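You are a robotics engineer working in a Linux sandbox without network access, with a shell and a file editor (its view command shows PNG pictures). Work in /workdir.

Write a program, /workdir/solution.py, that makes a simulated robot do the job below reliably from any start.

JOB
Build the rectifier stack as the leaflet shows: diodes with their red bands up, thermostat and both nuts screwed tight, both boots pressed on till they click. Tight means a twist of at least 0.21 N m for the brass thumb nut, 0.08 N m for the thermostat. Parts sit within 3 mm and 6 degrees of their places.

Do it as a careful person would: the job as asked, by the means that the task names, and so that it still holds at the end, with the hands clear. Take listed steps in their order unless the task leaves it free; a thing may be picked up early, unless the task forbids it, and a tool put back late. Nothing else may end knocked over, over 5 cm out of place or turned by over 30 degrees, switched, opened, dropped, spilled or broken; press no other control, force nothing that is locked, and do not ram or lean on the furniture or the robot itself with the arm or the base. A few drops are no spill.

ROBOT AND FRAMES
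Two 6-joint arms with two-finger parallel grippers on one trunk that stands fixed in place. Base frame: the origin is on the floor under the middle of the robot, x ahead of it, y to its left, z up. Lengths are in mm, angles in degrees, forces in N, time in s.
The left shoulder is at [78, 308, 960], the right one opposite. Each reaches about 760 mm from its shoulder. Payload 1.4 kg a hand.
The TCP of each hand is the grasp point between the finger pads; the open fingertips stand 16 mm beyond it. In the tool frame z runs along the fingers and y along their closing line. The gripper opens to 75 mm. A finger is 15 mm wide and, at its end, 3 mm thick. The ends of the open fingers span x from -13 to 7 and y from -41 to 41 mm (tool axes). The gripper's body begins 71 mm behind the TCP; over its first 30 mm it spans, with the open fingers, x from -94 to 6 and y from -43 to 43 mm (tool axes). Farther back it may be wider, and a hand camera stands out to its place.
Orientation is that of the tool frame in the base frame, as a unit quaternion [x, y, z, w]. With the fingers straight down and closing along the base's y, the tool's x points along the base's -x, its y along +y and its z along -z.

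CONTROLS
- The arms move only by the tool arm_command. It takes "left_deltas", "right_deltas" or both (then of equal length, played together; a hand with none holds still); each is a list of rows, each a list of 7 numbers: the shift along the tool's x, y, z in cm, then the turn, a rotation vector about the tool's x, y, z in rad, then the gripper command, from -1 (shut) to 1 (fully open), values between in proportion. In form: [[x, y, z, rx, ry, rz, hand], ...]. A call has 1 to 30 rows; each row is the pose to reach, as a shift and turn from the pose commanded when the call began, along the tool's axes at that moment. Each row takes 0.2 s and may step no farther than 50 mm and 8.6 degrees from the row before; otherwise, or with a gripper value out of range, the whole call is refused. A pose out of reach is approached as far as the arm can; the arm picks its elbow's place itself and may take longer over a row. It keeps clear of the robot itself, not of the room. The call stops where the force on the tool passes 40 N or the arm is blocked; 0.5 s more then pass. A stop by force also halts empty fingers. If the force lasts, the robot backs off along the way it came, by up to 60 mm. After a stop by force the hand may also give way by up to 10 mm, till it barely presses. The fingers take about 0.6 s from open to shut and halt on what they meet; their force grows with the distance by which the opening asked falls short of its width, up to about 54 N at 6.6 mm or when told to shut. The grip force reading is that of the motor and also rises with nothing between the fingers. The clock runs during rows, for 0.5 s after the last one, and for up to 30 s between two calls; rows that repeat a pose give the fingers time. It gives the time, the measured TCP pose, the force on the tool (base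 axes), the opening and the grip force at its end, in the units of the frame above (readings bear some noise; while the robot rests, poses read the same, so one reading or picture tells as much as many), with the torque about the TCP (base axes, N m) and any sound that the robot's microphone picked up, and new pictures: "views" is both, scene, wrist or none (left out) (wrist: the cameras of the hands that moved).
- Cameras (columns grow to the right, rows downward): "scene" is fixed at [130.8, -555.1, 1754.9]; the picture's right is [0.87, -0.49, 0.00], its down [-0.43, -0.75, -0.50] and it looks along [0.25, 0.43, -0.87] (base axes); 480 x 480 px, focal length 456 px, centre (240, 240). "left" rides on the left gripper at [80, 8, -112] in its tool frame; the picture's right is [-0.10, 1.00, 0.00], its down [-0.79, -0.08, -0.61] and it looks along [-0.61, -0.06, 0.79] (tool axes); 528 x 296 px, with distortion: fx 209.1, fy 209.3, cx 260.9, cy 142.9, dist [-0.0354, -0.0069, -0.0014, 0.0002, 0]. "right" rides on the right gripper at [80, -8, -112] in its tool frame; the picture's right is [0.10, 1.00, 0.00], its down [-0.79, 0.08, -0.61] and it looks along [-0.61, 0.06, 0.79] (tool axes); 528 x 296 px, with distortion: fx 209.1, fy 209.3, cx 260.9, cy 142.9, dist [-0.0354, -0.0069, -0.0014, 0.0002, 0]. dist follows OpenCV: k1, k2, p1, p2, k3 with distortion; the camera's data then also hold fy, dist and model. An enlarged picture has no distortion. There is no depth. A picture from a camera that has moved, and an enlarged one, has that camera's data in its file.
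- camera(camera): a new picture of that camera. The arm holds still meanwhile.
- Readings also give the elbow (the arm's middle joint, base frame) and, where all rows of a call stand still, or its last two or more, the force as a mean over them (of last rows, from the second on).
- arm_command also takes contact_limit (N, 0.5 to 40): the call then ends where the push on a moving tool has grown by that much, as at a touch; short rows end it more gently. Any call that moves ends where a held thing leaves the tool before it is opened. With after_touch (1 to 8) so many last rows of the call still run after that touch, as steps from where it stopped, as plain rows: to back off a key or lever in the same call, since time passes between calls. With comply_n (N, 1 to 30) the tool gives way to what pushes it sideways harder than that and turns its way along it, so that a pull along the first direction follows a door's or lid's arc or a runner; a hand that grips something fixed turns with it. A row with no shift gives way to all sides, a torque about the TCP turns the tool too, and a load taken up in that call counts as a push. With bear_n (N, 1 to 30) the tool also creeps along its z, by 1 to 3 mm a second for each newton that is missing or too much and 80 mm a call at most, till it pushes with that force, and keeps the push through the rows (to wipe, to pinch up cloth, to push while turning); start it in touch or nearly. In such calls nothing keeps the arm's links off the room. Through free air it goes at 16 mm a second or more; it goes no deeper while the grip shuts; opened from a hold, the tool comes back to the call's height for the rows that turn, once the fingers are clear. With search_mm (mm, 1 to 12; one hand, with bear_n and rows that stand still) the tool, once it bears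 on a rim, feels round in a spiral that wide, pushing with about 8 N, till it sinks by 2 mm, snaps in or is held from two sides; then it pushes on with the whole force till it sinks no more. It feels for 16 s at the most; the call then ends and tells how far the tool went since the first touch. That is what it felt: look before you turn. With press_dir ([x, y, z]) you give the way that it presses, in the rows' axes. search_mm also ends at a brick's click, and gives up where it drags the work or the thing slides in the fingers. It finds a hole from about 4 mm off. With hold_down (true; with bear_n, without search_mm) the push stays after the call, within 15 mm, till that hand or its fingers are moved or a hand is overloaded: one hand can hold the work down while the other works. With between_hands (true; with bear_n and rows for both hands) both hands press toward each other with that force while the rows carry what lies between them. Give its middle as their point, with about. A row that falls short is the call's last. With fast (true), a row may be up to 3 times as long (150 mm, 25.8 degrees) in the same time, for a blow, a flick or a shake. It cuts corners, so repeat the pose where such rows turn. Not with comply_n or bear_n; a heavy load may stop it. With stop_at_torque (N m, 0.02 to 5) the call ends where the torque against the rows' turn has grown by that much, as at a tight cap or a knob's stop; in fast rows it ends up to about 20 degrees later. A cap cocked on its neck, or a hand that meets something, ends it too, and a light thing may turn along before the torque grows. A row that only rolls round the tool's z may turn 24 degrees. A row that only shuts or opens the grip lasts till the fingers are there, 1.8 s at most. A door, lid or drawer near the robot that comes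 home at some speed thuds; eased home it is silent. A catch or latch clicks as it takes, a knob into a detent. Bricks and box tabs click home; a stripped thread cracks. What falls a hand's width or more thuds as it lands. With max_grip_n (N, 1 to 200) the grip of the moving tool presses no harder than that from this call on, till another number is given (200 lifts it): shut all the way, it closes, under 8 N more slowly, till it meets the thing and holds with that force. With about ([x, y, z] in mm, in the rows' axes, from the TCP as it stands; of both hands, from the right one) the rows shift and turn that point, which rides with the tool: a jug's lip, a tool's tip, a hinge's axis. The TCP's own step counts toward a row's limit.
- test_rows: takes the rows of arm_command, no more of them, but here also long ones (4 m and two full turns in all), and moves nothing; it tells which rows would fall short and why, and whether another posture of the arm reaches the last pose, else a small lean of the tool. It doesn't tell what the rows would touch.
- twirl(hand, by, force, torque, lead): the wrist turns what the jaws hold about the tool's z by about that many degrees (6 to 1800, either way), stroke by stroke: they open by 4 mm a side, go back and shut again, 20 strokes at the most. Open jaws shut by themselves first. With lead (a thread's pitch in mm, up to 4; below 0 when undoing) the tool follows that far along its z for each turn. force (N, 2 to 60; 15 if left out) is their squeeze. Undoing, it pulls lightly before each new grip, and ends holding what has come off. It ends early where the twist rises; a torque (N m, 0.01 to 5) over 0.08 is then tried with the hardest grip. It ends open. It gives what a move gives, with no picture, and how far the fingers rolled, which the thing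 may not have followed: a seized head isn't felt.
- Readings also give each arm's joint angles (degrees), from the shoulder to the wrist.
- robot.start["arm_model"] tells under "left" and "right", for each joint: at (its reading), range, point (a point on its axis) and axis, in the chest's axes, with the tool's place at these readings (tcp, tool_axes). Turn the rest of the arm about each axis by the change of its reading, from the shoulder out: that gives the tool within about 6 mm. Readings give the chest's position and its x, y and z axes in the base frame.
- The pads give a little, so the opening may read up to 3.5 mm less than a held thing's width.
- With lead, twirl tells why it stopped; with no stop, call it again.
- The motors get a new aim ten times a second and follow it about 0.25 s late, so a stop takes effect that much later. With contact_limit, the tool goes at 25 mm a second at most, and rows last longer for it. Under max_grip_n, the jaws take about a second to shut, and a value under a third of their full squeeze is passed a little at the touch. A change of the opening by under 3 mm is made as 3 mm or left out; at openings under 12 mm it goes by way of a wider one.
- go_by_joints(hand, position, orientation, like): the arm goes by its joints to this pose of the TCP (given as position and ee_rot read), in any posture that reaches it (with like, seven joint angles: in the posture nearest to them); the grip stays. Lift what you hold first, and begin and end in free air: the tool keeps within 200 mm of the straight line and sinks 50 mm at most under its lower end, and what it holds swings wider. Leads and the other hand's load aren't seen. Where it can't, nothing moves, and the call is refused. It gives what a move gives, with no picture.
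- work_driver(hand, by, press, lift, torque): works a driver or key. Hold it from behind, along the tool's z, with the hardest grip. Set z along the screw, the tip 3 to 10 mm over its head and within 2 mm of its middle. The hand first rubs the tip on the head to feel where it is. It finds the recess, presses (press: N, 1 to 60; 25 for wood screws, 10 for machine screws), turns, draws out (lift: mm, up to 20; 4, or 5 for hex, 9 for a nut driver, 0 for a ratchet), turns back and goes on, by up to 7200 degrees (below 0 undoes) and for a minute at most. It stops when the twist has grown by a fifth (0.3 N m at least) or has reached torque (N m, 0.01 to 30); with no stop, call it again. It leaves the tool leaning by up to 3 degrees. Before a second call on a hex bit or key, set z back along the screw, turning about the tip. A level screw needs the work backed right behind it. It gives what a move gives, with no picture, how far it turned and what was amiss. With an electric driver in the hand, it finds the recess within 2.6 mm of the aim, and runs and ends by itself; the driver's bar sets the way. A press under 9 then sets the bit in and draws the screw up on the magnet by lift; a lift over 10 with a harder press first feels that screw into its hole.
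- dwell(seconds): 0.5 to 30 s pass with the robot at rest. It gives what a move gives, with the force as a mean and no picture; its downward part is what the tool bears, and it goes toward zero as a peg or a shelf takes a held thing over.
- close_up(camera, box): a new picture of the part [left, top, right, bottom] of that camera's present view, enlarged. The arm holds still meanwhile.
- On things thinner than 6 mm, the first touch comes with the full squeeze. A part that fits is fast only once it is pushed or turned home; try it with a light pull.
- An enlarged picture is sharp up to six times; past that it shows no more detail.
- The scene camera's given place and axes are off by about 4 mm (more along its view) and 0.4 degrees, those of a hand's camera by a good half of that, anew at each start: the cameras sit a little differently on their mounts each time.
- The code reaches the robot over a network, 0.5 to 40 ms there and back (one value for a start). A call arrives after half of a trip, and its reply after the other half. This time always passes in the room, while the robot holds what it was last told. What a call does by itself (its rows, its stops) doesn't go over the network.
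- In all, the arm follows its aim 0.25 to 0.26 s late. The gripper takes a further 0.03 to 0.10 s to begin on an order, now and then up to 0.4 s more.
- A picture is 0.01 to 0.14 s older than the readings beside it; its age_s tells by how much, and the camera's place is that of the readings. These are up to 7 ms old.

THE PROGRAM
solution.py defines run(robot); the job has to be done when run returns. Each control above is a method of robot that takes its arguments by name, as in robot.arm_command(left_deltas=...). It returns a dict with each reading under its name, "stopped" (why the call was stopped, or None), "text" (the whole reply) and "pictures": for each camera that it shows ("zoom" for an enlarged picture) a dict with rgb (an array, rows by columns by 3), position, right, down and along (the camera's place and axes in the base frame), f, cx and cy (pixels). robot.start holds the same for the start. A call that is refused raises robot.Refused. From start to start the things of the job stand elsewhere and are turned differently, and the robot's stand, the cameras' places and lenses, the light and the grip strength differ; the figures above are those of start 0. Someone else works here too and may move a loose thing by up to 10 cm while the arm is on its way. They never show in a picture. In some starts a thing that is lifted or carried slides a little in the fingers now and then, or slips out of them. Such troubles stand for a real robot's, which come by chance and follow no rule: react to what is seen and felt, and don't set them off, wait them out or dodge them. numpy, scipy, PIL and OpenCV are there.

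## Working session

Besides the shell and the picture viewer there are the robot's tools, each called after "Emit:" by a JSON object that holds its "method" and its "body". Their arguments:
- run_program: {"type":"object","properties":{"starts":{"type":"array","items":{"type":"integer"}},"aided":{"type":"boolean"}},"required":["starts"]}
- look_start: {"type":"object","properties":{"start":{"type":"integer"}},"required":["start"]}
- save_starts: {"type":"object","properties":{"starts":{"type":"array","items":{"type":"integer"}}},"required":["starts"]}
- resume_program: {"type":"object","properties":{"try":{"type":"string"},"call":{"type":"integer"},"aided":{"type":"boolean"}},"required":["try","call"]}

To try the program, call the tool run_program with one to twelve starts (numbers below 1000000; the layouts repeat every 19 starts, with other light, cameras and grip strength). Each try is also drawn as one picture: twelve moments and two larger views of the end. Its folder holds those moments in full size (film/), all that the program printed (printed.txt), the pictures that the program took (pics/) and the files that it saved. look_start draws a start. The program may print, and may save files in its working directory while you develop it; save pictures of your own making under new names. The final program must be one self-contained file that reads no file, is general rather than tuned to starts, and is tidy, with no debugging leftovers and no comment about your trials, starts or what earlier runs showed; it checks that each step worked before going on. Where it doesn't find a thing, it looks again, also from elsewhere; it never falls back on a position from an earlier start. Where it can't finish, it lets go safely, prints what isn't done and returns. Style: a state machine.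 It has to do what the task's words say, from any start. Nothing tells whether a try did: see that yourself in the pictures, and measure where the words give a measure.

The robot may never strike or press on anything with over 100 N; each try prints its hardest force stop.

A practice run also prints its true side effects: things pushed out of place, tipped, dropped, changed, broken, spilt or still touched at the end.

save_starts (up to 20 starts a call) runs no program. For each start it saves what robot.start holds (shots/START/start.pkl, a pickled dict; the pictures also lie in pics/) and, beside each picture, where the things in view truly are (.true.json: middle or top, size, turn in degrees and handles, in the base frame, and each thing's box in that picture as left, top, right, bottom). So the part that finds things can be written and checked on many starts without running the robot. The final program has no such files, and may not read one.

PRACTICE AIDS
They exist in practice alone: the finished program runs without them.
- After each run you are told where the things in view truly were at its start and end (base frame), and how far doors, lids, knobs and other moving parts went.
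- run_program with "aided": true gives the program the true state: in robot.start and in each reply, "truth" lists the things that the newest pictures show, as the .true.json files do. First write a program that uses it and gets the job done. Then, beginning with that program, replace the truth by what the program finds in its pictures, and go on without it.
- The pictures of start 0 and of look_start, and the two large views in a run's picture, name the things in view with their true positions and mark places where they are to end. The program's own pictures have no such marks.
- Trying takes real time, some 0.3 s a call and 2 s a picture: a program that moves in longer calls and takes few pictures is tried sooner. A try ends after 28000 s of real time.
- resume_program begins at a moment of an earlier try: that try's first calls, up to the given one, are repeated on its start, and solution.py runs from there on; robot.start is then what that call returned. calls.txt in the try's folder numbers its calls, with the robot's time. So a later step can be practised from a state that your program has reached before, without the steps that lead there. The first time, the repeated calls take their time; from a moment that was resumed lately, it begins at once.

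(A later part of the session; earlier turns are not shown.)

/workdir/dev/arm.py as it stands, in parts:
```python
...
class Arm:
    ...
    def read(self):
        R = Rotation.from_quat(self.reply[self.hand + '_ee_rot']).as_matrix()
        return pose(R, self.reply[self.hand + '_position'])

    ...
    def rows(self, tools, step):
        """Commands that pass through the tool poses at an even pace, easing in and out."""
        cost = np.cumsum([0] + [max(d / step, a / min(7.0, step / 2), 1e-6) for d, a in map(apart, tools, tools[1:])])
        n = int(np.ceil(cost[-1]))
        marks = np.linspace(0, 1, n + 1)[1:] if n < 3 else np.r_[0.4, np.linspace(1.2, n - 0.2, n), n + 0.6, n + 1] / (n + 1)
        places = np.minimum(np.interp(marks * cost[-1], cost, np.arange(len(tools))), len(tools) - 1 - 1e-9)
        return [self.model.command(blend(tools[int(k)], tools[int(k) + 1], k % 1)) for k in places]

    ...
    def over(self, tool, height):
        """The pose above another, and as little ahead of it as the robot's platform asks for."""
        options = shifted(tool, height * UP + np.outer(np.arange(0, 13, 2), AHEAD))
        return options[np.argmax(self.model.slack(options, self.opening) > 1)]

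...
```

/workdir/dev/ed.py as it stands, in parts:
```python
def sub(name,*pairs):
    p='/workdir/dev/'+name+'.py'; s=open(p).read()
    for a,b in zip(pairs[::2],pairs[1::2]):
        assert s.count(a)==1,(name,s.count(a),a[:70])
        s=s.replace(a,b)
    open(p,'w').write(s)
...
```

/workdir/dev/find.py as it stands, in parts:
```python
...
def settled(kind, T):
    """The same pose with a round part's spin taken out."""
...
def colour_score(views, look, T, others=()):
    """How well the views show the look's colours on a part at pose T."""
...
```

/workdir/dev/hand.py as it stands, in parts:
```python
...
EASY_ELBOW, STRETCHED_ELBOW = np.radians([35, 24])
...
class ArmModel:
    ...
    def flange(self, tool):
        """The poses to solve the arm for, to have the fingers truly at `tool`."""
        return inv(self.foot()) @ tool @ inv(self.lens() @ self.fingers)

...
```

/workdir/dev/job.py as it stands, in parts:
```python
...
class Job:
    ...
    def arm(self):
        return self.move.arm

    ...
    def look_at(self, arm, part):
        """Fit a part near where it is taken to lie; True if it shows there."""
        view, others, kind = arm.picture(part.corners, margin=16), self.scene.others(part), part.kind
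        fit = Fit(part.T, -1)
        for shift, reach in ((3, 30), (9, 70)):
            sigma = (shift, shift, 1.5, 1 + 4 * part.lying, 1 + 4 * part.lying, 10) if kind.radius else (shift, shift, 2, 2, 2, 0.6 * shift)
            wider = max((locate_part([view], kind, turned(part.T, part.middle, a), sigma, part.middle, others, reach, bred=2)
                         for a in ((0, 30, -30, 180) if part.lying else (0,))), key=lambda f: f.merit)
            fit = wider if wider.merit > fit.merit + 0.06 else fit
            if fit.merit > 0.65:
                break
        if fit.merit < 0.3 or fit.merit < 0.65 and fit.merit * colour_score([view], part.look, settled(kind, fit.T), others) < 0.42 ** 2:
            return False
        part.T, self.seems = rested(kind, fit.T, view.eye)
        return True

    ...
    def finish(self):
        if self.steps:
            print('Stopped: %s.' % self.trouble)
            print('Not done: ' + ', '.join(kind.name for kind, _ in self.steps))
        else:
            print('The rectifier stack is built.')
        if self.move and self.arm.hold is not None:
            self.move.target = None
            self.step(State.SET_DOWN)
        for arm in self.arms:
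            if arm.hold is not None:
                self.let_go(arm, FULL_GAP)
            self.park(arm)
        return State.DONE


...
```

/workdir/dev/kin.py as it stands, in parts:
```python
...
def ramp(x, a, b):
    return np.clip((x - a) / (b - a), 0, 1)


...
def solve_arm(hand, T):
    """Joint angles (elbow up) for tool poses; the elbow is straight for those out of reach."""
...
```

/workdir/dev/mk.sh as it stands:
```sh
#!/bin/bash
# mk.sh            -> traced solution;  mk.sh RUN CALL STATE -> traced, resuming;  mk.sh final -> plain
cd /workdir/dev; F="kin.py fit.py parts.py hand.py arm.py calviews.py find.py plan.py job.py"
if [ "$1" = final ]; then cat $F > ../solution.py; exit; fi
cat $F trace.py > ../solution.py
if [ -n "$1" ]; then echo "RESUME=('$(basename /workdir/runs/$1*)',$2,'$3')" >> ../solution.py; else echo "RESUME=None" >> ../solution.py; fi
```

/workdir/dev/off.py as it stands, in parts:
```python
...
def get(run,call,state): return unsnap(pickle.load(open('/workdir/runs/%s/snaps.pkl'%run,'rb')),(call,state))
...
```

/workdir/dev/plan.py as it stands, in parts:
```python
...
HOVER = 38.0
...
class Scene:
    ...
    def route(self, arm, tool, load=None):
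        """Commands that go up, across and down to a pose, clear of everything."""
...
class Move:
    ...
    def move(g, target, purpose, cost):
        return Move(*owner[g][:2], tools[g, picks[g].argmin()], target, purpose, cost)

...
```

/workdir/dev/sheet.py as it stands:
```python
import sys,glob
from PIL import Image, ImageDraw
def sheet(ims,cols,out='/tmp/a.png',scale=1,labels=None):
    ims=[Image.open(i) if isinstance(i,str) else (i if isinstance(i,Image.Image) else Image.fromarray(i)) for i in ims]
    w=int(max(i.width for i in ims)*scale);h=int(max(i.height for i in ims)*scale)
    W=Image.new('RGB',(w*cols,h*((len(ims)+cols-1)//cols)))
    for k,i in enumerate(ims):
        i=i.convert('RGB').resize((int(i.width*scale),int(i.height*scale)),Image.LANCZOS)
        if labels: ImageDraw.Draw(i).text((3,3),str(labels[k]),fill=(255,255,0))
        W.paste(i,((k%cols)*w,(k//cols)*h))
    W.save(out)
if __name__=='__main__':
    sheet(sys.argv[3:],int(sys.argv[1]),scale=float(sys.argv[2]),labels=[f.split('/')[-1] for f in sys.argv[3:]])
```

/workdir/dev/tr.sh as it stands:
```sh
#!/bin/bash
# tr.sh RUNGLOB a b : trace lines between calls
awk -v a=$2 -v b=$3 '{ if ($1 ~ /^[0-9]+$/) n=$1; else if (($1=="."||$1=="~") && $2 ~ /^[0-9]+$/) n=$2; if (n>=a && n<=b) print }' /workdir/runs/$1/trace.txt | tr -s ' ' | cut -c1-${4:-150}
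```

```bash
cd /workdir/dev; cat parts.py find.py
```

```text
# --------------------------------------------------------------- the parts
# Each part's frame has its origin at the middle of its underside, z up as it is built in.

PLATE_Z = 45.0
STUD_X = 97.0
STUD_TOP = 110.0
PIN_Y = -53.0
TAB_X, POST_Y, POST_TOP = 56.0, -78.0, 20.0
DIODE_PITCH = 53.0
REST_Z = 12.0
FIN_END, FIN_PITCH = 66.0, 9.923


def circle(r, z, n=8, x=0.0, y=0.0):
    a = (np.arange(n) + 0.5) * 2 * np.pi / n
    return np.c_[x + r * np.cos(a), y + r * np.sin(a), np.full(n, float(z))]


def grid(xs, ys, z):
    return np.array([(x, y, z) for x in xs for y in ys], float)


def base_shape():
    s = Shape().loop(rect(-119.3, 119.3, -69.3, 69.3), PLATE_Z).block(-120, 120, -70, 70, 0, PLATE_Z)
    s.lines += [((x, -70, 0), (x, 70, 0)) for x in (-120, 120)]
    for side in (-1, 1):
        s.drum(side * STUD_X, 0, 4, PLATE_Z, STUD_TOP - 1, rims=(0,)).ring(side * STUD_X, 0, STUD_TOP, 3)
        s.loop(rect(side * 88 - 10, side * 88 + 10, -63, -43), PLATE_Z)
    return s.drum(0, PIN_Y, 2, PLATE_Z, PLATE_Z + 7.6)


def strip_shape(half, thick):
    s = Shape().block(-113, 113, -half, half, 0, thick)
    return s.ring(-STUD_X, 0, thick, 7.5).ring(STUD_X, 0, thick, 7.5)


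def bar_shape(x):
    edge = [(-113, -25), (x - 15, -25), (x - 15, -92), (x + 15, -92), (x + 15, -25), (113, -25), (113, 25), (-113, 25)]
    s = strip_shape(25, 4).slab(edge, 0, 4).block(x - 15, x + 15, -92, -25, 0, 4)
    s.lines += [((x - 15, y, 4), (x + 15, y, 4)) for y in (-34, -56)]
    return s.drum(x, POST_Y, 4, 4, POST_TOP - 1, rims=(0,)).ring(x, POST_Y, POST_TOP, 3.1)


def locator_shape():
    s = strip_shape(27, 6).slab(rect(-113, 113, -27, 27), 0, 6)
    for k in (-1, 0, 1):
        s.ring(k * DIODE_PITCH, 0, 6, 21.5)
    return s


def cooler_shape():
    s = strip_shape(27, 9.8).slab(rect(-113, 113, -27, 27), 0, 9.8).block(-FIN_END, FIN_END, -27, 27, 9.8, 36)
    s.lines += [((x, y, 9.8), (x, y, 36)) for x in (-FIN_END, FIN_END) for y in (-27, 27)]
    s.lines += [((x, -27, 9.8), (x, 27, 9.8)) for x in (-FIN_END, FIN_END)]
    for x in FIN_PITCH * np.arange(14) - FIN_END:
        s.loop(rect(x, x + 3, -27, 27), 36)
    return s


def tube_shape(radius, height, bore, bevel=0.25):
    return Shape().drum(0, 0, radius, bevel, height - bevel).ring(0, 0, height - bevel, bore).ring(0, 0, bevel, bore)


def diode_shape():
    return Shape().drum(0, 0, 21, 1.2, 19).ring(0, 0, 20, 16.3)


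def nut_shape():
    return Shape().drum(0, 0, 14.35, 4.2, 13.8).drum(0, 0, 9, 0, 4.2, rims=(0,)).ring(0, 0, 13.8, 4.35).ring(0, 0, 0, 4.35)


def boot_shape():
    return Shape().drum(0, 0, 9.5, 0, 20).drum(0, 0, 7, 20, 23, rims=(1,)).ring(0, 0, 0, 5.3)


def thermostat_shape():
    return Shape().drum(0, 0, 11, 9, 20).drum(0, 0, 10, 20, 21, rims=(1,)).drum(0, 0, 8.6, 0, 9, rims=(0,)).ring(0, 0, 0, 2.6) \
        .block(-5, 5, -5, 5, 21, 27)


class Look:
    """How a part shows from above in one way of lying: coloured marks, and a halo round them."""

    def __init__(self, marks, halo, rest=None, turns=1, tilt=1.0, lift=1.5):
        self.marks, self.halo = marks, np.asarray(halo, float)
        self.rest = np.eye(4) if rest is None else rest
        self.turns, self.tilt, self.lift = turns, tilt, lift


class Kind:
    """A sort of part. Long parts have no radius; round ones have tints, the colours that they show from any side."""

    def __init__(self, name, count, shape, height, radius, looks, tints=()):
        self.name, self.count, self.shape, self.height, self.radius = name, count, shape, height, radius
        self.looks, self.tints = looks, tints


def raised(z):
    return pose(None, (0, 0, z))


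def on_side(radius, height):
    """The pose of a round part that lies with its top toward x."""
    return pose(rot_y(np.pi / 2), (-height / 2, 0, radius))


def flat_looks(marks, halo, rest, turns, tilt, lift):
    """The looks of a flat part on its rest of that height, and on the table."""
    return [Look([(colour, pts + z * UP) for colour, pts in marks], halo + z * UP, raised(z), turns, t, l)
            for z, t, l in ((rest, tilt, lift), (0, 2, 1.5))]


def strip_halo(z):
    return np.r_[grid((-95, -30, 0, 30, 95), (-39, 39), z), grid((-126, 126), (-14, 14), z)]


def bar_kind(name, x, band):
    marks = [('copper', grid(np.linspace(-105, 105, 7), (-17, 17), 4)), ('copper', grid((x - 8, x + 8), (-65, -86), 4)),
             (band, grid((x - 7, x + 7), (-42, -50), 4))]
    return Kind(name, 1, bar_shape(x), 4, None, flat_looks(marks, strip_halo(4), 10, 60, 7, 6))


def boot_kind(colour):
    lying = Look([(colour, grid((-7, 0, 7), (-4, 4), 12))], circle(21, 9, 12), on_side(9.5, 23), 8)
    upright = Look([(colour, circle(4, 22, 6))], circle(19, 18, 12))
    return Kind(colour + ' boot', 1, boot_shape(), 23, 9.5, [lying, upright], (colour,))


BASE = Kind('lower heat sink', 1, base_shape(), PLATE_Z, None, [Look(
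    [('grey', grid(np.linspace(-105, 105, 6), (-25, 15, 55), PLATE_Z)), ('grey', grid((-50, -17, 17, 50), (-55,), PLATE_Z))],
    np.r_[grid((-90, -30, 30, 90), (-92, 92), PLATE_Z), grid((-142, 142), (-45, 0, 45), PLATE_Z)], None, 48)])
LOWER_BAR = bar_kind('lower bar', -TAB_X, 'blue')
UPPER_BAR = bar_kind('upper bar', TAB_X, 'red')
LOCATOR = Kind('locator', 1, locator_shape(), 6, None, flat_looks(
    [('red', grid((-106, -84, -27, 27, 84, 106), (-19, 19), 6))], strip_halo(6), REST_Z, 60, 3, 5))
COOLER = Kind('upper heat sink', 1, cooler_shape(), 36, None, [Look(
    [('black', grid((-55, -18, 18, 55), (-18, 0, 18), 30)), ('black', grid((-106, -84, 84, 106), (-17, 17), 8))],
    np.r_[grid((-45, 0, 45), (-62, 62), 18), grid((-100, 100), (-41, 41), 8), grid((-127, 127), (-14, 14), 8)], None, 60)])
DIODE = Kind('diode', 3, diode_shape(), 20, 21, [Look(
    [('red', circle(18, 20, 12)), ('pale', circle(8, 20))], circle(33, 20, 12))], ('red', 'pale', 'black'))
SLEEVE = Kind('sleeve', 2, tube_shape(7, 36, 4.4), 36, 7, [
    Look([('white', circle(5.4, 36)), ('pale', np.r_[circle(2, 14, 3), circle(2, 26, 3)])], circle(15, 36, 12)),
    Look([('white', grid((-13, -4, 4, 13), (-2, 2), 12))], np.r_[grid((-12, 0, 12), (-14, 14), 8), grid((-26, 26), (0,), 8)],
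         on_side(7, 36), 16)], ('pale',))
COLLAR = Kind('collar', 2, tube_shape(14, 8, 4.5), 8, 14, [Look([('purple', circle(9.5, 8))], circle(23, 8, 12))], ('purple',))
WASHER = Kind('washer', 2, tube_shape(12, 3, 5.1, 0), 3, 12,
              flat_looks([('slate', circle(8.5, 3))], circle(19, 3, 12), REST_Z, 1, 2, 2), ('slate', 'grey'))
NUT = Kind('nut', 2, nut_shape(), 14, 14.5, [Look([('brass', circle(9.5, 14))], circle(24, 14, 12))], ('brass',))
THERMOSTAT = Kind('thermostat', 1, thermostat_shape(), 20, 11, [
    Look([('orange', grid((2, 7), (-6, 0, 6), 14))], circle(24, 10, 12), on_side(11, 20), 12, 6),
    Look([('orange', circle(7, 18))], circle(21, 18, 12))], ('orange', 'copper'))
WASHER_REST = Kind('washer rest', 1, Shape().block(-45, 45, -16, 16, 0, 4).block(-32, -19, -21, 21, 0, 11).block(19, 32, -21, 21, 0, 11),
                   11, None, [])
BLUE_BOOT, RED_BOOT = boot_kind('blue'), boot_kind('red')
LOOSE_KINDS = (LOWER_BAR, UPPER_BAR, LOCATOR, COOLER, DIODE, COLLAR, NUT, THERMOSTAT, BLUE_BOOT, RED_BOOT, WASHER, SLEEVE)

# ------------------------------------------------------------ finding parts

MAP_LOW, MAP_HIGH, MAP_CELL = np.array([140.0, -860.0]), np.array([900.0, 860.0]), 4.0


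def colour_map(view, colour):
    """How well each pixel has the named colour, from 0 to 1."""
    if colour not in view.colours:
        if 'hsv' not in view.colours:
            view.colours['hsv'] = cv2.split(cv2.cvtColor(view.smooth * view.arm.balance / 255, cv2.COLOR_RGB2HSV))
        h, s, v = view.colours['hsv']

        def hue(middle, half, fade=5):
            return ramp(np.abs((h - middle + 180) % 360 - 180), half + fade, half)

        def white():
            size = int(view.f / 12) | 1
            low = v * (1 - s)
            return ramp(s, 0.34, 0.22) * ramp(cv2.morphologyEx(low, cv2.MORPH_TOPHAT, np.ones((size, size))), 0.07, 0.25)

        view.colours[colour] = {
            'green': lambda: hue(140, 25, 20) * ramp(s, 0.1, 0.25),
            'red': lambda: hue(1, 11) * ramp(s, 0.2, 0.36),
            'copper': lambda: np.maximum(hue(26, 9) * ramp(s, 0.4, 0.55), hue(42, 22) * ramp(v, 0.88, 0.96)),
            'orange': lambda: hue(25, 10) * ramp(s, 0.55, 0.68),
            'brass': lambda: hue(50, 13) * ramp(s + ramp(v, 0.85, 1) * 0.25, 0.25, 0.4),
            'blue': lambda: hue(222, 15, 10) * ramp(s, 0.35, 0.48),
            'purple': lambda: hue(273, 18, 10) * ramp(s, 0.18, 0.32),
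            'slate': lambda: hue(228, 25, 25) * ramp(s, 0.04, 0.12) * ramp(s, 0.55, 0.42),
            'grey': lambda: ramp(s, 0.24, 0.14) * ramp(v, 0.25, 0.38),
            'pale': lambda: ramp(s, 0.36, 0.22) * ramp(v, 0.15, 0.28),
            'black': lambda: ramp(v, 0.42, 0.28) * ramp(v * s, 0.12, 0.07),
            'mat': lambda: np.maximum(colour_map(view, 'green'), ramp(v, 0.62, 0.72) * ramp(s, 0.3, 0.2)),
            'white': white,
        }[colour]().astype(np.float32)
    return view.colours[colour]


class Chart:
    """A map from above of the table, or of a floor higher up, made of some views."""

    def __init__(self, views, low, high, cell, others=(), floor=TABLE_Z):
        self.views, self.low, self.cell, self.floor = views, np.asarray(low, float), cell, floor
        self.size = tuple(int(n) for n in np.ceil((np.asarray(high) - self.low) / cell))
        self.layers = {}
        coarse = (self.size[0] // 3 + 1, self.size[1] // 3 + 1)
        xs, ys = ((np.arange(n) + 0.5) * full / n * cell for n, full in zip(coarse, self.size))
        pts = np.stack([*np.meshgrid(xs + low[0], ys + low[1]), np.full(coarse[::-1], floor + 12)], -1).reshape(-1, 3)
        self.weights = []
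        for view in views:
            ray = pts - view.eye
            distance = np.linalg.norm(ray, axis=1)
            weight = (-ray[:, 2] / distance) ** 3 * (min(view.f, 400) / distance) ** 2
            for shape, T in others:
                weight[shape.hides(apply(inv(T), view.eye), apply(inv(T), pts), 3.0)] = 0
            self.weights.append(cv2.resize(weight.reshape(coarse[::-1]).astype(np.float32), self.size))

    def warp(self, view, image, z):
        K = np.array([[view.f, 0, view.centre[0]], [0, view.f, view.centre[1]], [0, 0, 1]])
        H = K @ view.T[:3, :3].T @ np.c_[(self.cell, 0, 0), (0, self.cell, 0), np.r_[self.low, self.floor + z] - view.eye]
        front = H[2, 0] * np.arange(self.size[0]) + H[2, 1] * np.arange(self.size[1])[:, None] + H[2, 2] > 30
        return cv2.warpPerspective(image, H, self.size, flags=cv2.INTER_LINEAR | cv2.WARP_INVERSE_MAP) * front

    def layer(self, colour, z):
        """The share of the views that show the colour at that height; None gives their total weight."""
        key = (colour, 4 * round(z / 4))
        if key not in self.layers:
            total = np.zeros(self.size[::-1], np.float32)
            for view, weight in zip(self.views, self.weights):
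                clear = (~view.blocked).astype(np.float32)
                total += weight * self.warp(view, clear * colour_map(view, colour) if colour else clear, key[1])
            self.layers[key] = total if colour is None else total / (self.layer(None, z) + 1e-3)
        return self.layers[key]

    def share(self, colour, marks):
        """For each cell, the mean of the colour over the marks laid out from that cell."""
        pad = int(np.abs(marks[:, :2]).max() / self.cell) + 2
        total, padded = 0, {}
        for x, y, z in marks:
            if z not in padded:
                padded[z] = np.pad(self.layer(colour, z), pad)
            i, j = pad + round(y / self.cell), pad + round(x / self.cell)
            total = total + padded[z][i:i + self.size[1], j:j + self.size[0]]
        return total / len(marks)

    def candidates(self, look, count):
        """Where on the table the look matches best: (score, pose of the look's frame)."""
        best, best_turn = np.zeros(self.size[::-1], np.float32), np.zeros(self.size[::-1])
        for turn in np.arange(look.turns) * 2 * np.pi / look.turns:
            R = rot_z(turn).T
            score = look_score(look, lambda colour, marks: self.share(colour, marks @ R), self.floor)
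            best_turn[score > best] = turn
            best = np.maximum(best, score)
        best = cv2.GaussianBlur(best, (0, 0), 0.8)
        span = int(0.8 * np.linalg.norm(look.halo[:, :2], axis=1).min() / self.cell)
        tops = np.argwhere((best >= cv2.dilate(best, np.ones((2 * span + 1,) * 2))) & (best > 0.1))
        tops = tops[np.argsort(-best[tops[:, 0], tops[:, 1]])[:count]]
        return [(best[i, j], pose(rot_z(best_turn[i, j]), np.r_[self.low + self.cell * np.array([j, i]), self.floor]))
                for i, j in tops]


def look_score(look, share, floor):
    """A look's match from 0 to 1, given a measure of each colour over marks."""
    core = sum(np.sqrt(share(colour, marks) + 1e-4) for colour, marks in look.marks) / len(look.marks)
    ground = 0.5 + 0.5 * share('green', look.halo) if floor < TABLE_Z + 25 else 0.9
    return core ** 2 * (1 - share(look.marks[0][0], look.halo)) * ground


class Thing:
    """One part and where it is taken to be."""

    def __init__(self, kind, T, quality=0.0):
        self.kind, self.T, self.quality = kind, T, quality
        self.built, self.place, self.turned = False, None, 0.0

    @property
    def lying(self):
        return self.T[2, 2] < 0.7

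    @property
    def middle(self):
        return apply(self.T, [0, 0, self.kind.height / 2])

    @property
    def look(self):
        return min(self.kind.looks, key=lambda look: abs(look.rest[2, 2] - self.T[2, 2]))

    @property
    def corners(self):
        return apply(self.T, np.vstack(self.kind.shape.hulls()))

    def beside(self, pts):
        """How far points are from the part as seen from above."""
        if self.kind.radius:
            size = np.hypot(self.kind.radius, self.kind.height / 2) if self.lying else self.kind.radius
            return np.linalg.norm(pts[..., :2] - self.middle[:2], axis=-1) - size
        local = apply(inv(self.T), pts * (1, 1, 0) + self.T[2, 3] * UP)
        return self.kind.shape.distance(local * (1, 1, 0) + 2 * UP)

    def clearance(self, pts):
        """How far points are from the part and from the space under it."""
        local = apply(inv(self.T), pts)
        if self.kind.radius is None:
            local[..., 2] = np.maximum(local[..., 2], 2)
        return self.kind.shape.distance(local)


def settled(kind, T):
    """The same pose with a round part's spin taken out."""
    if kind.radius is None:
        return T
    axis = T[:3, 2]
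    x = np.array([1.0, 0, 0]) if abs(axis[2]) > 0.7 else -UP
    x = unit(x - axis * (x @ axis))
    return pose(np.c_[x, np.cross(axis, x), axis], T[:3, 3])


def rested(kind, T, eye):
    """A fitted pose put onto what the part lies on, and how far above that the camera has it.

    A picture tells least of a small part's distance, so a steep line of sight takes up most of the difference.
    """
    low = Thing(kind, T).corners[:, 2].min() - TABLE_Z
    rise = min((low - floor for floor in (0, PLATE_Z) + (REST_Z,) * (kind is WASHER)), key=abs)
    if abs(rise) > 5 or kind.radius is None and low > 0:
        return settled(kind, T), 0.0
    ray = unit(T[:3, 3] - eye)
    slide = -rise * ray[2] * ray * bool(kind.radius)
    return settled(kind, shifted(T, slide - (rise + slide[2]) * UP)), rise + slide[2]


def colour_score(views, look, T, others=()):
    """How well the views show the look's colours on a part at pose T."""
    frame = T @ inv(look.rest)

    def share(colour, marks):
        pts, values = apply(frame, marks), [0.4]
        for view in views:
            ok = view.shows(pts) & ~hidden(view.eye, pts, others)
            values += list(view.sample(view.project(pts)[0], colour_map(view, colour))[ok])
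        return np.average(values, weights=[0.5] + [1] * (len(values) - 1))

    return look_score(look, share, frame[2, 3])


def tint_weight(views, kind, others, T):
    """From a half to 1, as the views show the tints of a part at pose T."""
    if not kind.tints:
        return 1.0
    pts, values = apply(T, np.vstack([circle(0.7 * kind.radius, z * kind.height) for z in (0.3, 0.6, 0.9)])), [0.15]
    for view in views:
        px = view.project(pts)[0]
        tinted = np.max([view.sample(px, colour_map(view, colour)) for colour in kind.tints], 0)
        values += list(tinted[view.shows(pts) & ~hidden(view.eye, pts, others)])
    return 0.5 + 0.5 * ramp(np.mean(values), 0.03, 0.28)


def covered(view, shape, T):
    """The pixels that a shape's solids cover."""
    cover = np.zeros((view.height, view.width), np.uint8)
    for hull in shape.hulls():
        px, depth = view.project(apply(T, hull))
        if depth.min() > 15:
            cv2.fillConvexPoly(cover, cv2.convexHull(np.clip(16 * px, -1e5, 1e5).round().astype(np.int32)), 1, shift=4)
    return cover > 0


def locate_part(views, kind, guess, sigma, pivot=None, others=(), reach=25, **options):
    """Like locate, with the part's tints. One fin looks like the next, so the upper heat sink is also tried whole fins farther."""
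    fit = locate(views, kind.shape, guess, sigma, pivot, others, reach, trust=partial(tint_weight, views, kind, others), **options)
    if kind is not COOLER or fit.share < 0.3 or sigma[0] < 1:
        return fit

    def worth(f):
        black = sum((colour_map(view, 'black') - 0.5)[covered(view, kind.shape, f.T) & ~view.blocked].sum() for view in views)
        return (f.share - 0.4) * f.count + black / 5

    fits = [refine(views, kind.shape, fit.T @ pose(None, (k * FIN_PITCH, 0, 0)), (1, 1, 1, 1, 1, 1), fit.pivot, others, reaches=(2, 2))
            for k in range(-2, 3)]
    return max(fits, key=worth)


def best_views(views, pts, others, count):
    """The views that show the points largest and from above."""
    def worth(view):
        ray = pts.mean(0) - view.eye
        seen = (view.shows(pts) & ~hidden(view.eye, pts, others)).mean()
        return seen ** 2 * view.f / np.linalg.norm(ray) * np.sqrt(max(-unit(ray)[2], 0))

    ranked = sorted(((worth(view), k) for k, view in enumerate(views)), reverse=True)
    return [views[k] for w, k in ranked[:count] if w > 0.3 * ranked[0][0]]


def fit_thing(views, kind, look, frame, others, shift=5.0, turns=(0,)):
    """Fit a part that rests near `frame` in the look's way, from each of the turns about the vertical."""
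    pts = apply(frame, np.vstack([look.halo * (0.7, 0.7, 1)] + [marks for _, marks in look.marks]))
    views = best_views(views, pts, others, 4)
    if not views:
        return None
    pivot = apply(frame @ look.rest, [0, 0, kind.height / 2])
    spin = 15 if look.rest[2, 2] < 0.5 else 4
    sigma = [shift, shift, look.lift + 1, look.tilt, look.tilt, spin]
    reach = int(np.clip(1.6 * shift * views[0].f / np.linalg.norm(pivot - views[0].eye), 4, 60))
    fits = [locate_part(views, kind, frame @ pose(rot_z(np.radians(turn))) @ look.rest, sigma, pivot, others, reach, tries=2)
            for turn in turns]
    fit = max(fits, key=lambda f: f.merit)
    T = rested(kind, fit.T, views[0].eye)[0]
    return Thing(kind, T, np.sqrt(max(fit.merit, 0) * colour_score(views, look, T, others)))


def overlaps(thing, others):
    inner = thing.middle + np.r_[circle(0.5 * (thing.kind.radius or 20), 0, 4), [[0, 0, 0]]]
    return any((other.beside(inner) < 2).mean() > 0.5 for other in others
               if other.kind is not WASHER_REST and thing.middle[2] < max(other.middle[2] + other.kind.height / 2, TABLE_Z + 40))


def find_things(views, wanted, known, areas):
    """Find the wanted parts ({kind: how many}) beside the known ones, in areas given by two corners and a floor."""
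    found = []
    tall = [(thing.kind.shape, thing.T) for thing in known if thing.kind is BASE or thing.built]
    for long_parts in (True, False):
        kinds = [kind for kind, count in wanted.items() if count and (kind.radius is None) == long_parts]
        options = []
        for low, high, floor in areas if kinds else ():
            chart = Chart(views, low, high, 4 if long_parts else 2.5, tall, floor)
            for kind, look in ((kind, look) for kind in kinds for look in kind.looks):
                frames = [frame for score, frame in chart.candidates(look, 12)
                          if score > 0.2 and not overlaps(Thing(kind, frame @ look.rest), known + found)]
                turns = (0, 60, 120, 180, 240, 300) if look.rest[2, 2] < 0.5 else (0,)
                things = [fit_thing(views, kind, look, frame, tall, turns=turns) for frame in frames[:wanted[kind] + 2]]
                least = 0.42 if floor == TABLE_Z else 0.68 if kind in (BLUE_BOOT, RED_BOOT) else 0.52
                options += [thing for thing in things if thing and thing.quality > least]
        for thing in sorted(options, key=lambda thing: -thing.quality):
            if sum(other.kind is thing.kind for other in found) < wanted[thing.kind] and not overlaps(thing, known + found):
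                found.append(thing)
    return found


def levelled(T, point=(0, 0, PLATE_Z)):
    """The base's pose stood flat on the table, with one of its points kept in place as seen from above."""
    R = rot_z(np.arctan2(T[1, 0], T[0, 0]))
    return pose(R, np.r_[(apply(T, point) - R @ point)[:2], TABLE_Z])


def find_base(views, others=()):
    """The base's pose from views of the table, which may be some centimetres off; None if it doesn't show."""
    chart, best = Chart(views, MAP_LOW, MAP_HIGH, 6), (0.42, None)
    labels = (('blue', circle(8, PLATE_Z, 8, -88, -53)), ('red', circle(8, PLATE_Z, 8, 88, -53)))
    for _, frame in chart.candidates(BASE.looks[0], 3):
        for view in best_views(views, apply(frame, BASE.looks[0].halo), (), 3):
            for T in (frame, frame @ pose(rot_z(np.pi))):
                top = apply(T, [0, 0, PLATE_Z])
                reach = 40 * view.f / np.linalg.norm(top - view.eye)
                fit = locate([view], BASE.shape, T, (25, 25, 15, 4, 4, 6), top, others, reach, (-12, -6, 0, 6, 12))
                seen = np.mean([view.sample(view.project(apply(fit.T, pts))[0], colour_map(view, colour)).mean()
                                for colour, pts in labels])
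                best = max(best, (fit.merit * (0.6 + 0.4 * seen), fit.T), key=lambda entry: entry[0])
        if best[0] > 0.55:
            break
    return None if best[1] is None else levelled(best[1])


def white_balance(views, base):
    """The gains that make the base's bare top grey."""
    pts = apply(base, grid((-60, -20, 20, 60), (-25, 15, 55), PLATE_Z))
    colours = np.vstack([view.sample(view.project(pts)[0])[view.shows(pts)] for view in views])
    colours = colours[colours.max(1) < 240] + 1
    if len(colours) < 5:
        return np.ones(3, np.float32)
    return (1 / np.median(colours / colours.mean(1, keepdims=True), 0)).astype(np.float32)
```

```bash
cd /workdir/runs/042_start133; python3 ../../dev/sheet.py 2 0.62 o0142_look_at.jpg o0158_look_at.jpg o0209_look_at.jpg o0237_look_at.jpg; ls o02[3-9]* o030*
```

```text
o0230_look_at.jpg
o0237_look_at.jpg
o0250_look_at.jpg
o0255_look_in_hand.jpg
o0257_look_in_hand.jpg
o0262_look_at.jpg
o0264_look_at.jpg
o0269_look_in_hand.jpg
o0272_look_at_base.jpg
o0272_look_in_hand.jpg
o0279_look_at_base.jpg
o0279_look_at_seat.jpg
o0282_look_at_base.jpg
o0308_look_at_base.jpg
o0308_look_at_seat.jpg
```

View /tmp/a.png

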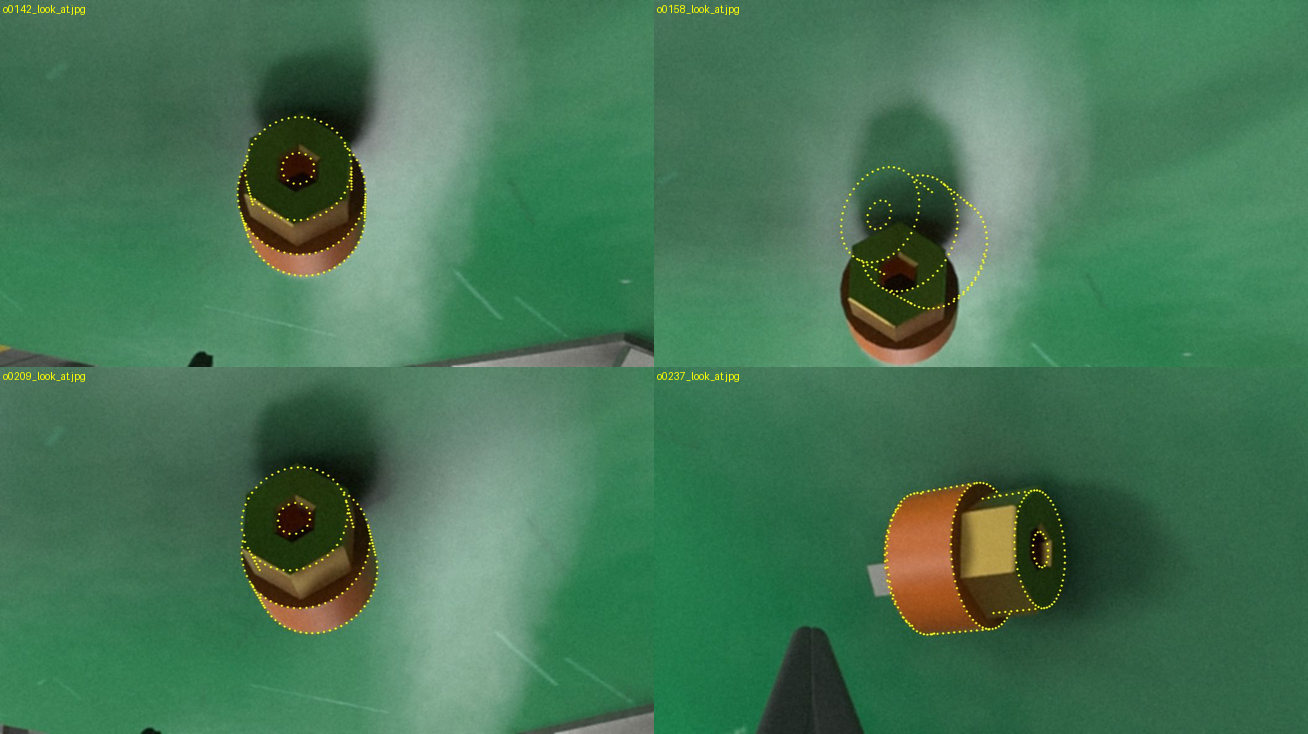

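```bash
cd /workdir/dev; ./tr.sh '042*138' 431 522 170 | tac | awk '!/~/ || !s[$2 $3]++' | tac
```

```text
 ~ 431 look_at_base 0.88/0.88 n116 d [-0.25 0.04 0.05] r [-0.00 0.02 0.09]
 ~ 431 look_at_seat 0.74/0.77 n67 d [1.1 0.11 -1.0] r [0.85 0.59 0.00]
 CHECK 0.74 67 [-1.1 0.06 -0.95] -1.0 1.0 
431 CHOOSE_PART 
431 PLAN collar
 move build right lean 29 w 28 cost 7.5 from [616 -527 730] r 601 to [245 -171 813]
431 INSPECT collar
 ~ 433 look_at 0.73/0.73 n133 d [-1.8 0.94 -0.81] r [-0.17 -0.32 0.01]
433 GRASP collar
 . 434 r grasp z 750.4 lag [-1.0 -0.29 1.6] [-0.10 -0.20 -0.10] F [-1 0 0] tq -0.03 gap 39.9 
 . 435 r grasp z 745.6 lag [-1.2 -1.0 2.4] [0.30 0.30 0.00] F [-10 5 5] tq 0.03 gap 39.6 
 . 436 r grasp z 745.5 lag [-1.2 -0.91 4.8] [0.30 0.30 0.00] F [-5 2 6] tq -0.03 gap 39.6 
 . 437 r grip z 745.4 lag [1.3 -1.2 4.7] [-0.10 -0.10 -0.10] F [-6 2 7] tq 0.01 gap 26.7 
 . 438 r rise z 769.0 lag [0.07 0.07 -1.7] [-0.10 0.20 -0.10] F [5 -3 -1] tq 0.03 gap 26.7 
438 CARRY collar
 ~ 439 look_in_hand 0.66/0.66 n103 d [1.7 -0.06 0.71] r [-0.03 -0.58 0.01]
440 ALIGN collar
 ~ 442 look_at_base 0.89/0.89 n172 d [-0.80 -0.43 0.05] r [-0.07 0.09 -0.10]
 ~ 442 look_in_hand 0.56/0.56 n91 d [2.4 -0.61 -4.4] r [0.37 2.1 -0.09]
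442 INSERT collar
 . 443 r hover z 857.9 lag [-0.91 -0.57 -0.74] [0.00 0.30 0.20] F [2 0 2] tq 0.04 gap 26.7 
 . 444 r insert z 853.0 lag [0.88 -0.10 2.3] [-0.30 -0.20 0.00] F [-4 -4 15] tq 0.06 gap 26.7 
 . 445 r hover z 857.9 lag [0.14 -0.08 -0.78] [-0.20 0.10 -0.10] F [1 0 -2] tq -0.01 gap 26.7 
 . 446 r insert z 853.1 lag [0.14 0.16 2.4] [-0.40 -0.10 -0.00] F [-2 -2 15] tq -0.02 gap 26.7 
 . 447 r hover z 858.2 lag [-0.15 -1.2 -0.51] [-0.40 -0.10 -0.20] F [0 1 -1] tq 0.01 gap 26.7 
 . 448 r insert z 852.9 lag [0.05 -1.1 2.3] [-0.40 -0.00 -0.30] F [-3 -1 12] tq 0.03 gap 26.7 
 . 449 r hover z 862.1 lag [0.05 0.15 -0.61] [-0.30 -0.00 -0.30] F [0 0 -2] tq -0.01 gap 26.7 
449 ALIGN collar
 ~ 451 look_at_base 0.86/0.86 n142 d [0.10 0.13 0.25] r [-0.12 0.16 0.02]
 ~ 451 look_in_hand 0.71/0.75 n80 d [1.7 0.12 -0.85] r [-0.75 19.2 0.44]
 . 452 r hover z 862.6 lag [-0.84 -0.23 -0.80] [-1.2 3.7 0.20] F [2 1 0] tq -0.03 gap 26.7 SHORTan: row 10 (row 10: the arm would meet the robot's body; short by 1.0 mm a
452 ALIGN collar
 ~ 454 look_at_base 0.83/0.83 n127 d [-0.29 -0.05 -0.74] r [-0.25 0.14 0.02]
 ~ 454 look_in_hand 0.85/0.85 n78 d [0.39 -0.11 -0.61] r [0.08 0.13 -0.19]
454 INSERT collar
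 . 455 r hover z 862.6 lag [-1.5 -0.15 6.5] [-1.6 4.6 0.20] F [1 1 1] tq -0.03 gap 26.7 SHORTan: row 1 (row 1: the arm would meet the robot's body; short by 3.0 mm and 1.
 TROUBLE the pose is out of reach
455 RECOVER collar
 . 456 r recover z 891.6 lag [-0.33 1.7 -0.98] [-0.00 -0.20 0.40] F [0 -2 -2] tq 0.04 gap 26.7 
456 CARRY collar
 ~ 457 look_in_hand 0.69/0.70 n94 d [0.52 -0.04 -0.75] r [-0.12 0.10 0.14]
 . anchor 458 was [-0.33 1.7 -0.98] now [0.00 0.00 -0.10] 
459 ALIGN collar
 ~ 461 look_at_base 0.68/0.68 n82 d [0.03 1.8 -0.17] r [-0.28 0.03 0.15]
 ~ 461 look_in_hand 0.77/0.78 n75 d [-1.7 0.32 2.8] r [0.11 -0.65 0.08]
461 INSERT collar
 . 462 r hover z 857.5 lag [-0.59 -1.1 0.43] [0.20 0.10 -0.20] F [3 -1 0] tq -0.02 gap 26.7 
 . 463 r insert z 853.9 lag [2.6 4.3 5.2] [1.4 -0.40 0.10] F [0 -2 8] tq 0.01 gap 26.7 
 . 464 r hover z 857.4 lag [-2.1 1.5 0.77] [0.50 0.20 0.10] F [0 -1 -2] tq 0.06 gap 26.7 
 . 465 r insert z 853.5 lag [0.82 4.2 5.1] [2.0 -0.00 0.30] F [-1 -1 8] tq -0.04 gap 26.7 
 . 466 r hover z 857.3 lag [-0.55 0.75 0.92] [0.80 0.40 0.10] F [0 1 -2] tq 0.00 gap 26.7 
 . 467 r insert z 853.7 lag [1.9 4.3 5.3] [1.9 -0.30 0.40] F [-1 0 10] tq -0.03 gap 26.7 
 . 468 r hover z 860.2 lag [-0.08 1.1 -0.08] [0.30 0.00 0.20] F [0 0 -1] tq 0.01 gap 26.7 
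468 ALIGN collar
 ~ 470 look_at_base 0.68/0.69 n90 d [-0.15 1.5 -0.13] r [-0.32 0.08 0.14]
 ~ 470 look_in_hand 0.78/0.78 n76 d [-1.1 0.13 2.3] r [0.23 2.3 -0.09]
470 INSERT collar
 . 471 r hover z 855.9 lag [-0.90 -0.20 -0.32] [-0.40 0.40 -0.10] F [-3 2 0] tq -0.05 gap 26.7 
 . 472 r insert z 853.7 lag [1.9 4.1 5.1] [2.0 -0.20 0.40] F [-1 -3 10] tq 0.01 gap 26.7 
 . 473 r hover z 856.9 lag [-0.68 1.1 0.38] [0.50 -0.00 0.10] F [1 0 -2] tq 0.04 gap 26.7 
 . 474 r insert z 853.9 lag [1.3 4.0 5.3] [1.6 -0.50 0.10] F [-1 -2 8] tq -0.02 gap 26.7 
 . 475 r hover z 857.2 lag [-1.1 1.3 0.67] [0.60 0.10 0.10] F [-1 2 -2] tq -0.02 gap 26.7 
 . 476 r insert z 853.6 lag [0.69 3.9 5.0] [2.0 -0.10 0.30] F [-1 -1 10] tq -0.03 gap 26.7 
 . 477 r hover z 860.3 lag [-1.3 0.17 -0.35] [0.20 -0.10 0.00] F [0 -1 -1] tq 0.01 gap 26.7 
477 ALIGN collar
 ~ 479 look_at_base 0.61/0.61 n87 d [-0.01 -0.63 0.03] r [-0.15 -0.03 0.19]
 ~ 479 look_in_hand 0.75/0.75 n79 d [-0.39 -0.01 0.71] r [0.04 0.08 -0.07]
479 INSERT collar
 . 480 r hover z 857.4 lag [-0.68 0.73 0.50] [-0.00 -0.00 -0.20] F [0 0 0] tq -0.02 gap 26.7 
 . 481 r insert z 853.6 lag [1.8 4.6 4.9] [1.8 -0.40 0.20] F [0 -2 9] tq -0.01 gap 26.7 
 . 482 r hover z 857.5 lag [-0.57 2.0 0.87] [0.60 0.20 -0.10] F [-3 2 0] tq -0.03 gap 26.7 
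 . 483 r insert z 853.7 lag [1.1 4.2 5.1] [1.8 -0.20 0.20] F [0 0 8] tq 0.00 gap 26.7 
 . 484 r hover z 857.7 lag [-1.9 2.0 1.2] [0.80 0.20 0.10] F [0 1 -1] tq -0.01 gap 26.7 
 . 485 r insert z 853.7 lag [0.46 3.9 5.3] [1.8 0.20 0.20] F [-1 0 8] tq -0.04 gap 26.7 
 . 486 r hover z 860.6 lag [-1.3 0.13 0.18] [0.50 0.10 0.10] F [0 -1 -1] tq 0.02 gap 26.7 
486 ALIGN collar
 ~ 488 look_at_base 0.58/0.59 n83 d [0.53 1.8 -2.0] r [0.17 0.25 0.13]
 ~ 488 look_in_hand 0.79/0.80 n73 d [2.6 -0.02 -4.2] r [0.03 1.6 -0.01]
488 INSERT collar
 . 489 r hover z 857.5 lag [0.45 0.32 0.87] [-0.20 -0.00 0.20] F [2 0 1] tq -0.02 gap 26.7 
 . 490 r insert z 853.6 lag [2.1 4.7 5.1] [2.0 -0.00 0.20] F [-1 -1 9] tq -0.05 gap 26.7 
 . 491 r hover z 857.3 lag [0.15 2.1 0.84] [0.70 0.30 -0.00] F [0 1 -2] tq 0.05 gap 26.7 
 . 492 r insert z 849.0 lag [-0.25 0.62 0.48] [0.20 0.30 -0.10] F [0 -1 1] tq 0.01 gap 26.7 
 . 493 r insert z 845.3 lag [-0.03 0.12 0.76] [0.10 0.20 -0.10] F [-2 1 1] tq -0.09 gap 26.7 
493 LOWER collar
 . 494 r lower z 836.8 lag [0.23 -0.70 1.4] [-0.00 0.30 -0.10] F [-1 0 1] tq 0.00 gap 26.7 
 . 495 r lower z 828.2 lag [-0.21 0.69 1.8] [0.40 0.30 -0.20] F [0 -4 8] tq -0.02 gap 26.7 
 . 496 r grip z 828.3 lag [-0.31 1.6 1.8] [1.0 -0.20 -0.20] F [1 -1 1] tq -0.05 gap 36.6 
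 . 497 r rise z 856.6 lag [-0.24 -0.08 0.13] [0.30 0.10 -0.20] F [2 -1 -1] tq 0.00 gap 36.6 
497 VERIFY collar
 ~ 499 look_at_base 0.58/0.59 n84 d [0.01 1.3 0.10] r [-0.30 -0.02 0.36]
 ~ 499 look_at_seat 0.82/0.82 n74 d [-0.10 -0.13 0.08] r [0.64 -0.11 0.00]
 CHECK 0.82 74 [0.13 0.16 0.23] 0.08 0.41 
499 CHOOSE_PART 
499 PLAN washer
 move build right lean 19 w 24 cost 0.44 from [528 -558 742] r 534 to [436 -139 821]
499 INSPECT washer
 ~ 501 look_at 0.75/0.76 n118 d [-1.5 -0.12 -0.99] r [0.47 0.89 0.53]
501 GRASP washer
 . 502 r grasp z 763.7 lag [0.89 -1.3 1.3] [0.20 -0.00 -0.10] F [-1 2 1] tq 0.00 gap 36.6 
 . 503 r grasp z 757.1 lag [0.21 -0.04 0.89] [0.30 0.10 -0.10] F [0 -1 1] tq -0.04 gap 36.6 
 . 504 r grasp z 753.8 lag [0.42 0.18 0.10] [0.20 0.20 -0.10] F [-1 0 2] tq 0.00 gap 36.6 
 . 505 r grip z 753.8 lag [-0.08 -0.42 0.10] [0.10 0.10 -0.10] F [1 0 2] tq 0.02 gap 22.8 
 . 506 r rise z 781.4 lag [-0.83 1.2 -2.3] [0.10 0.10 -0.10] F [0 0 -1] tq -0.03 gap 22.8 
506 CARRY washer
 ~ 507 look_in_hand 0.84/0.85 n104 d [-0.04 -0.03 1.1] r [1.1 -0.21 -0.41]
508 ALIGN washer
 ~ 510 look_at_base 0.83/0.85 n88 d [0.53 -4.4 -0.44] r [0.02 0.08 -0.66]
 ~ 510 look_in_hand 0.95/0.95 n96 d [-0.22 -0.00 0.50] r [0.07 -0.03 -0.03]
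510 INSERT washer
 . 511 r hover z 855.6 lag [-0.39 -0.16 0.02] [-0.10 0.00 -0.20] F [0 0 1] tq -0.01 gap 22.8 
 . 512 r insert z 847.9 lag [-0.02 -0.49 0.22] [-0.00 0.10 -0.20] F [-2 -1 1] tq 0.01 gap 22.8 
 . 513 r insert z 843.7 lag [-0.11 -0.63 0.05] [-0.00 0.20 -0.20] F [-1 1 1] tq -0.01 gap 22.8 
513 LOWER washer
 . 514 r lower z 838.8 lag [-0.09 -0.19 0.15] [-0.00 0.20 -0.20] F [0 0 1] tq -0.01 gap 22.8 
 . 515 r lower z 836.8 lag [-0.28 -0.14 3.1] [-0.00 0.10 -0.20] F [1 0 11] tq -0.01 gap 22.8 
 . 516 r grip z 837.1 lag [0.12 2.1 3.4] [0.50 -0.10 -0.40] F [-2 2 10] tq -0.06 gap 32.7 
 . 517 r rise z 862.4 lag [-0.82 0.38 -1.3] [0.30 0.30 -0.20] F [0 0 -2] tq 0.04 gap 32.7 
517 VERIFY washer
 ~ 519 look_at_base 0.92/0.92 n94 d [0.62 -0.55 0.17] r [-0.06 0.03 -0.17]
 ~ 519 look_at_seat 0.16/0.18 n64 d [1.5 0.70 -5.8] r [-0.01 -2.7 0.00]
 CHECK 0.16 64 [-1.6 -0.48 0.37] 0.20 2.6 
 ~ 522 look_at_base 0.87/0.88 n99 d [-0.66 2.1 -0.57] r [0.04 0.14 0.30]
 ~ 522 look_at_seat 0.59/0.59 n69 d [-0.02 0.55 -1.1] r [-2.3 -0.59 0.00]
 CHECK 0.59 69 [-0.04 -0.55 -1.7] -1.1 2.3 
522 CHOOSE_PART 
522 PLAN washer
 move build right lean 14 w 24 cost 0.27 from [480 -581 742] r 505 to [245 -171 821]
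522 INSPECT washer
```

```bash
cd /workdir/dev; cat ed.py; cat > /tmp/e.py <<'E'
exec(open('/workdir/dev/ed.py').read())
sub('job',"""        if fit.merit < 0.3 or fit.merit < 0.65 and fit.merit * colour_score([view], part.look, settled(kind, fit.T), others) < 0.42 ** 2:
            return False
""","""        doubtful = fit.merit < (0.48 if kind.tints else 0.65)
        if fit.merit < 0.3 or doubtful and fit.merit * colour_score([view], part.look, settled(kind, fit.T), others) < 0.42 ** 2:
            return False
""")
sub('job',"""', '.join(kind.name for kind, _ in self.steps))""","""', '.join(dict.fromkeys(kind.name for kind, _ in self.steps)))""")
sub('arm',"""        \"\"\"Commands that pass through the tool poses at an even pace, easing in and out.\"\"\"
        cost = np.cumsum([0] + [max(d / step, a / min(7.0, step / 2), 1e-6) for d, a in map(apart, tools, tools[1:])])
""","""        \"\"\"Commands that pass through the tool poses at an even pace, easing in and out, and slowly with a stretched arm.\"\"\"
        stretch = ramp(solve_arm(self.hand, self.model.flange(np.array(tools)))[1:, 2], EASY_ELBOW, STRETCHED_ELBOW)
        steps = step + stretch * min(10 - step, 0)
        cost = np.cumsum([0] + [max(d / s, a / min(7.0, s / 2), 1e-6) for s, (d, a) in zip(steps, map(apart, tools, tools[1:]))])
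""")
E
python3 /tmp/e.py; ./mk.sh; cat t_plan.py | head -40; python3 - <<'E'
exec(open('/workdir/dev/off.py').read())
job=get('042_start133',147,'INSPECT'); arm=job.arm
r=job.scene.route(arm,arm.over(job.move.tool,HOVER)); print(len(r))
E
```

```text
def sub(name,*pairs):
    p='/workdir/dev/'+name+'.py'; s=open(p).read()
    for a,b in zip(pairs[::2],pairs[1::2]):
        assert s.count(a)==1,(name,s.count(a),a[:70])
        s=s.replace(a,b)
    open(p,'w').write(s)
def between(name,a,b,new):
    p='/workdir/dev/'+name+'.py'; s=open(p).read(); assert s.count(a)==1,(name,s.count(a),a); i=s.index(a); j=s.index(b,i+1) if b else len(s)
    open(p,'w').write(s[:i]+new+s[j:])
from data import *
import time
load('kin','fit','parts','hand','arm','find','plan')
S=pickle.load(open('states.pkl','rb')); K={k.name:k for k in LOOSE_KINDS+(BASE,)}
def world(s):
    sc=Scene(); sc.things=[Thing(K[n],T) for n,T in S[s]['things']]; sc.open_mat=S[s]['mat']; sc.add_washer_rest(); arms=[]
    for h in SIDE:
        a=Dummy(); a.hand=h; a.side=SIDE[h]; a.model=ArmModel(h); a.model.x=S[s]['x'][h]; a.model.fingers=S[s]['fingers'][h]@pose(None,(-.9,0,2.3)); arms.append(a)
    return sc,arms
def lean(T): return np.degrees(np.arccos(-np.clip(T[2,2],-1,1)))*np.sign(-T[2,0])
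def dry(sc,arms):
    out=[]
    for k in range(10):
        pull,way,block=plan_tow(sc,arms)
        if pull is None: break
        for t in block:
            m=plan_move(sc,arms,t,None,keep_clear=[Thing(BASE,T) for T in way])
            out.append('clear '+t.kind.name[:4]+('' if m else 'FAIL'))
            if m: t.T=settled(t.kind,m.target)
        sc.base.T=towed(sc.base.T,*pull)[-1]; out.append('tow%+d%s'%(pull[0],pull[1][:2].astype(int).tolist()))
    out.append('at %s %d c%.0f'%(sc.base.T[:2,3].astype(int).tolist(),np.degrees(np.arctan2(*sc.base.T[1::-1,0])),site_cost(sc.base.T,far_approaches(sc,arms))))
    for kind,place in STEPS:
        c=[t for t in sc.of(kind) if not t.built]
        if not c: out.append(kind.name+':missing'); continue
        goal=sc.base.T@place; t=min(c,key=lambda t:np.linalg.norm(t.T[:2,3]-goal[:2,3])); o=''
        for k in range(6):
            m=plan_move(sc,arms,t,goal,entry_rise(kind,place)+14)
            if m is None: o+='FAIL(r%d)'%min(np.linalg.norm(t.middle[:2]-arm_base(h)[:2]) for h in SIDE); break
            o+='%s%s%d%s '%(m.purpose[0],m.arm.hand[0].upper(),lean(m.tool),'' if m.grip.width in(54,50,2*kind.shape.drums[0][2] if kind.radius else 0) else 'w%d'%m.grip.width); t.T=settled(kind,m.target)
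            if m.purpose=='build': break
        if o.count(' ')>1 or 'FAIL' in o or m.cost>6: out.append('%s:%s'%(''.join(w[:3] for w in kind.name.split()),o.strip()))
        t.T=goal; t.built=True
    return out
if __name__=='__main__':
  for s in map(int,sys.argv[1:]):
    sc,arms=world(s); t0=time.process_time(); print(s,' | '.join(dry(sc,arms)),'%.0fs'%(time.process_time()-t0),flush=True)
16
```

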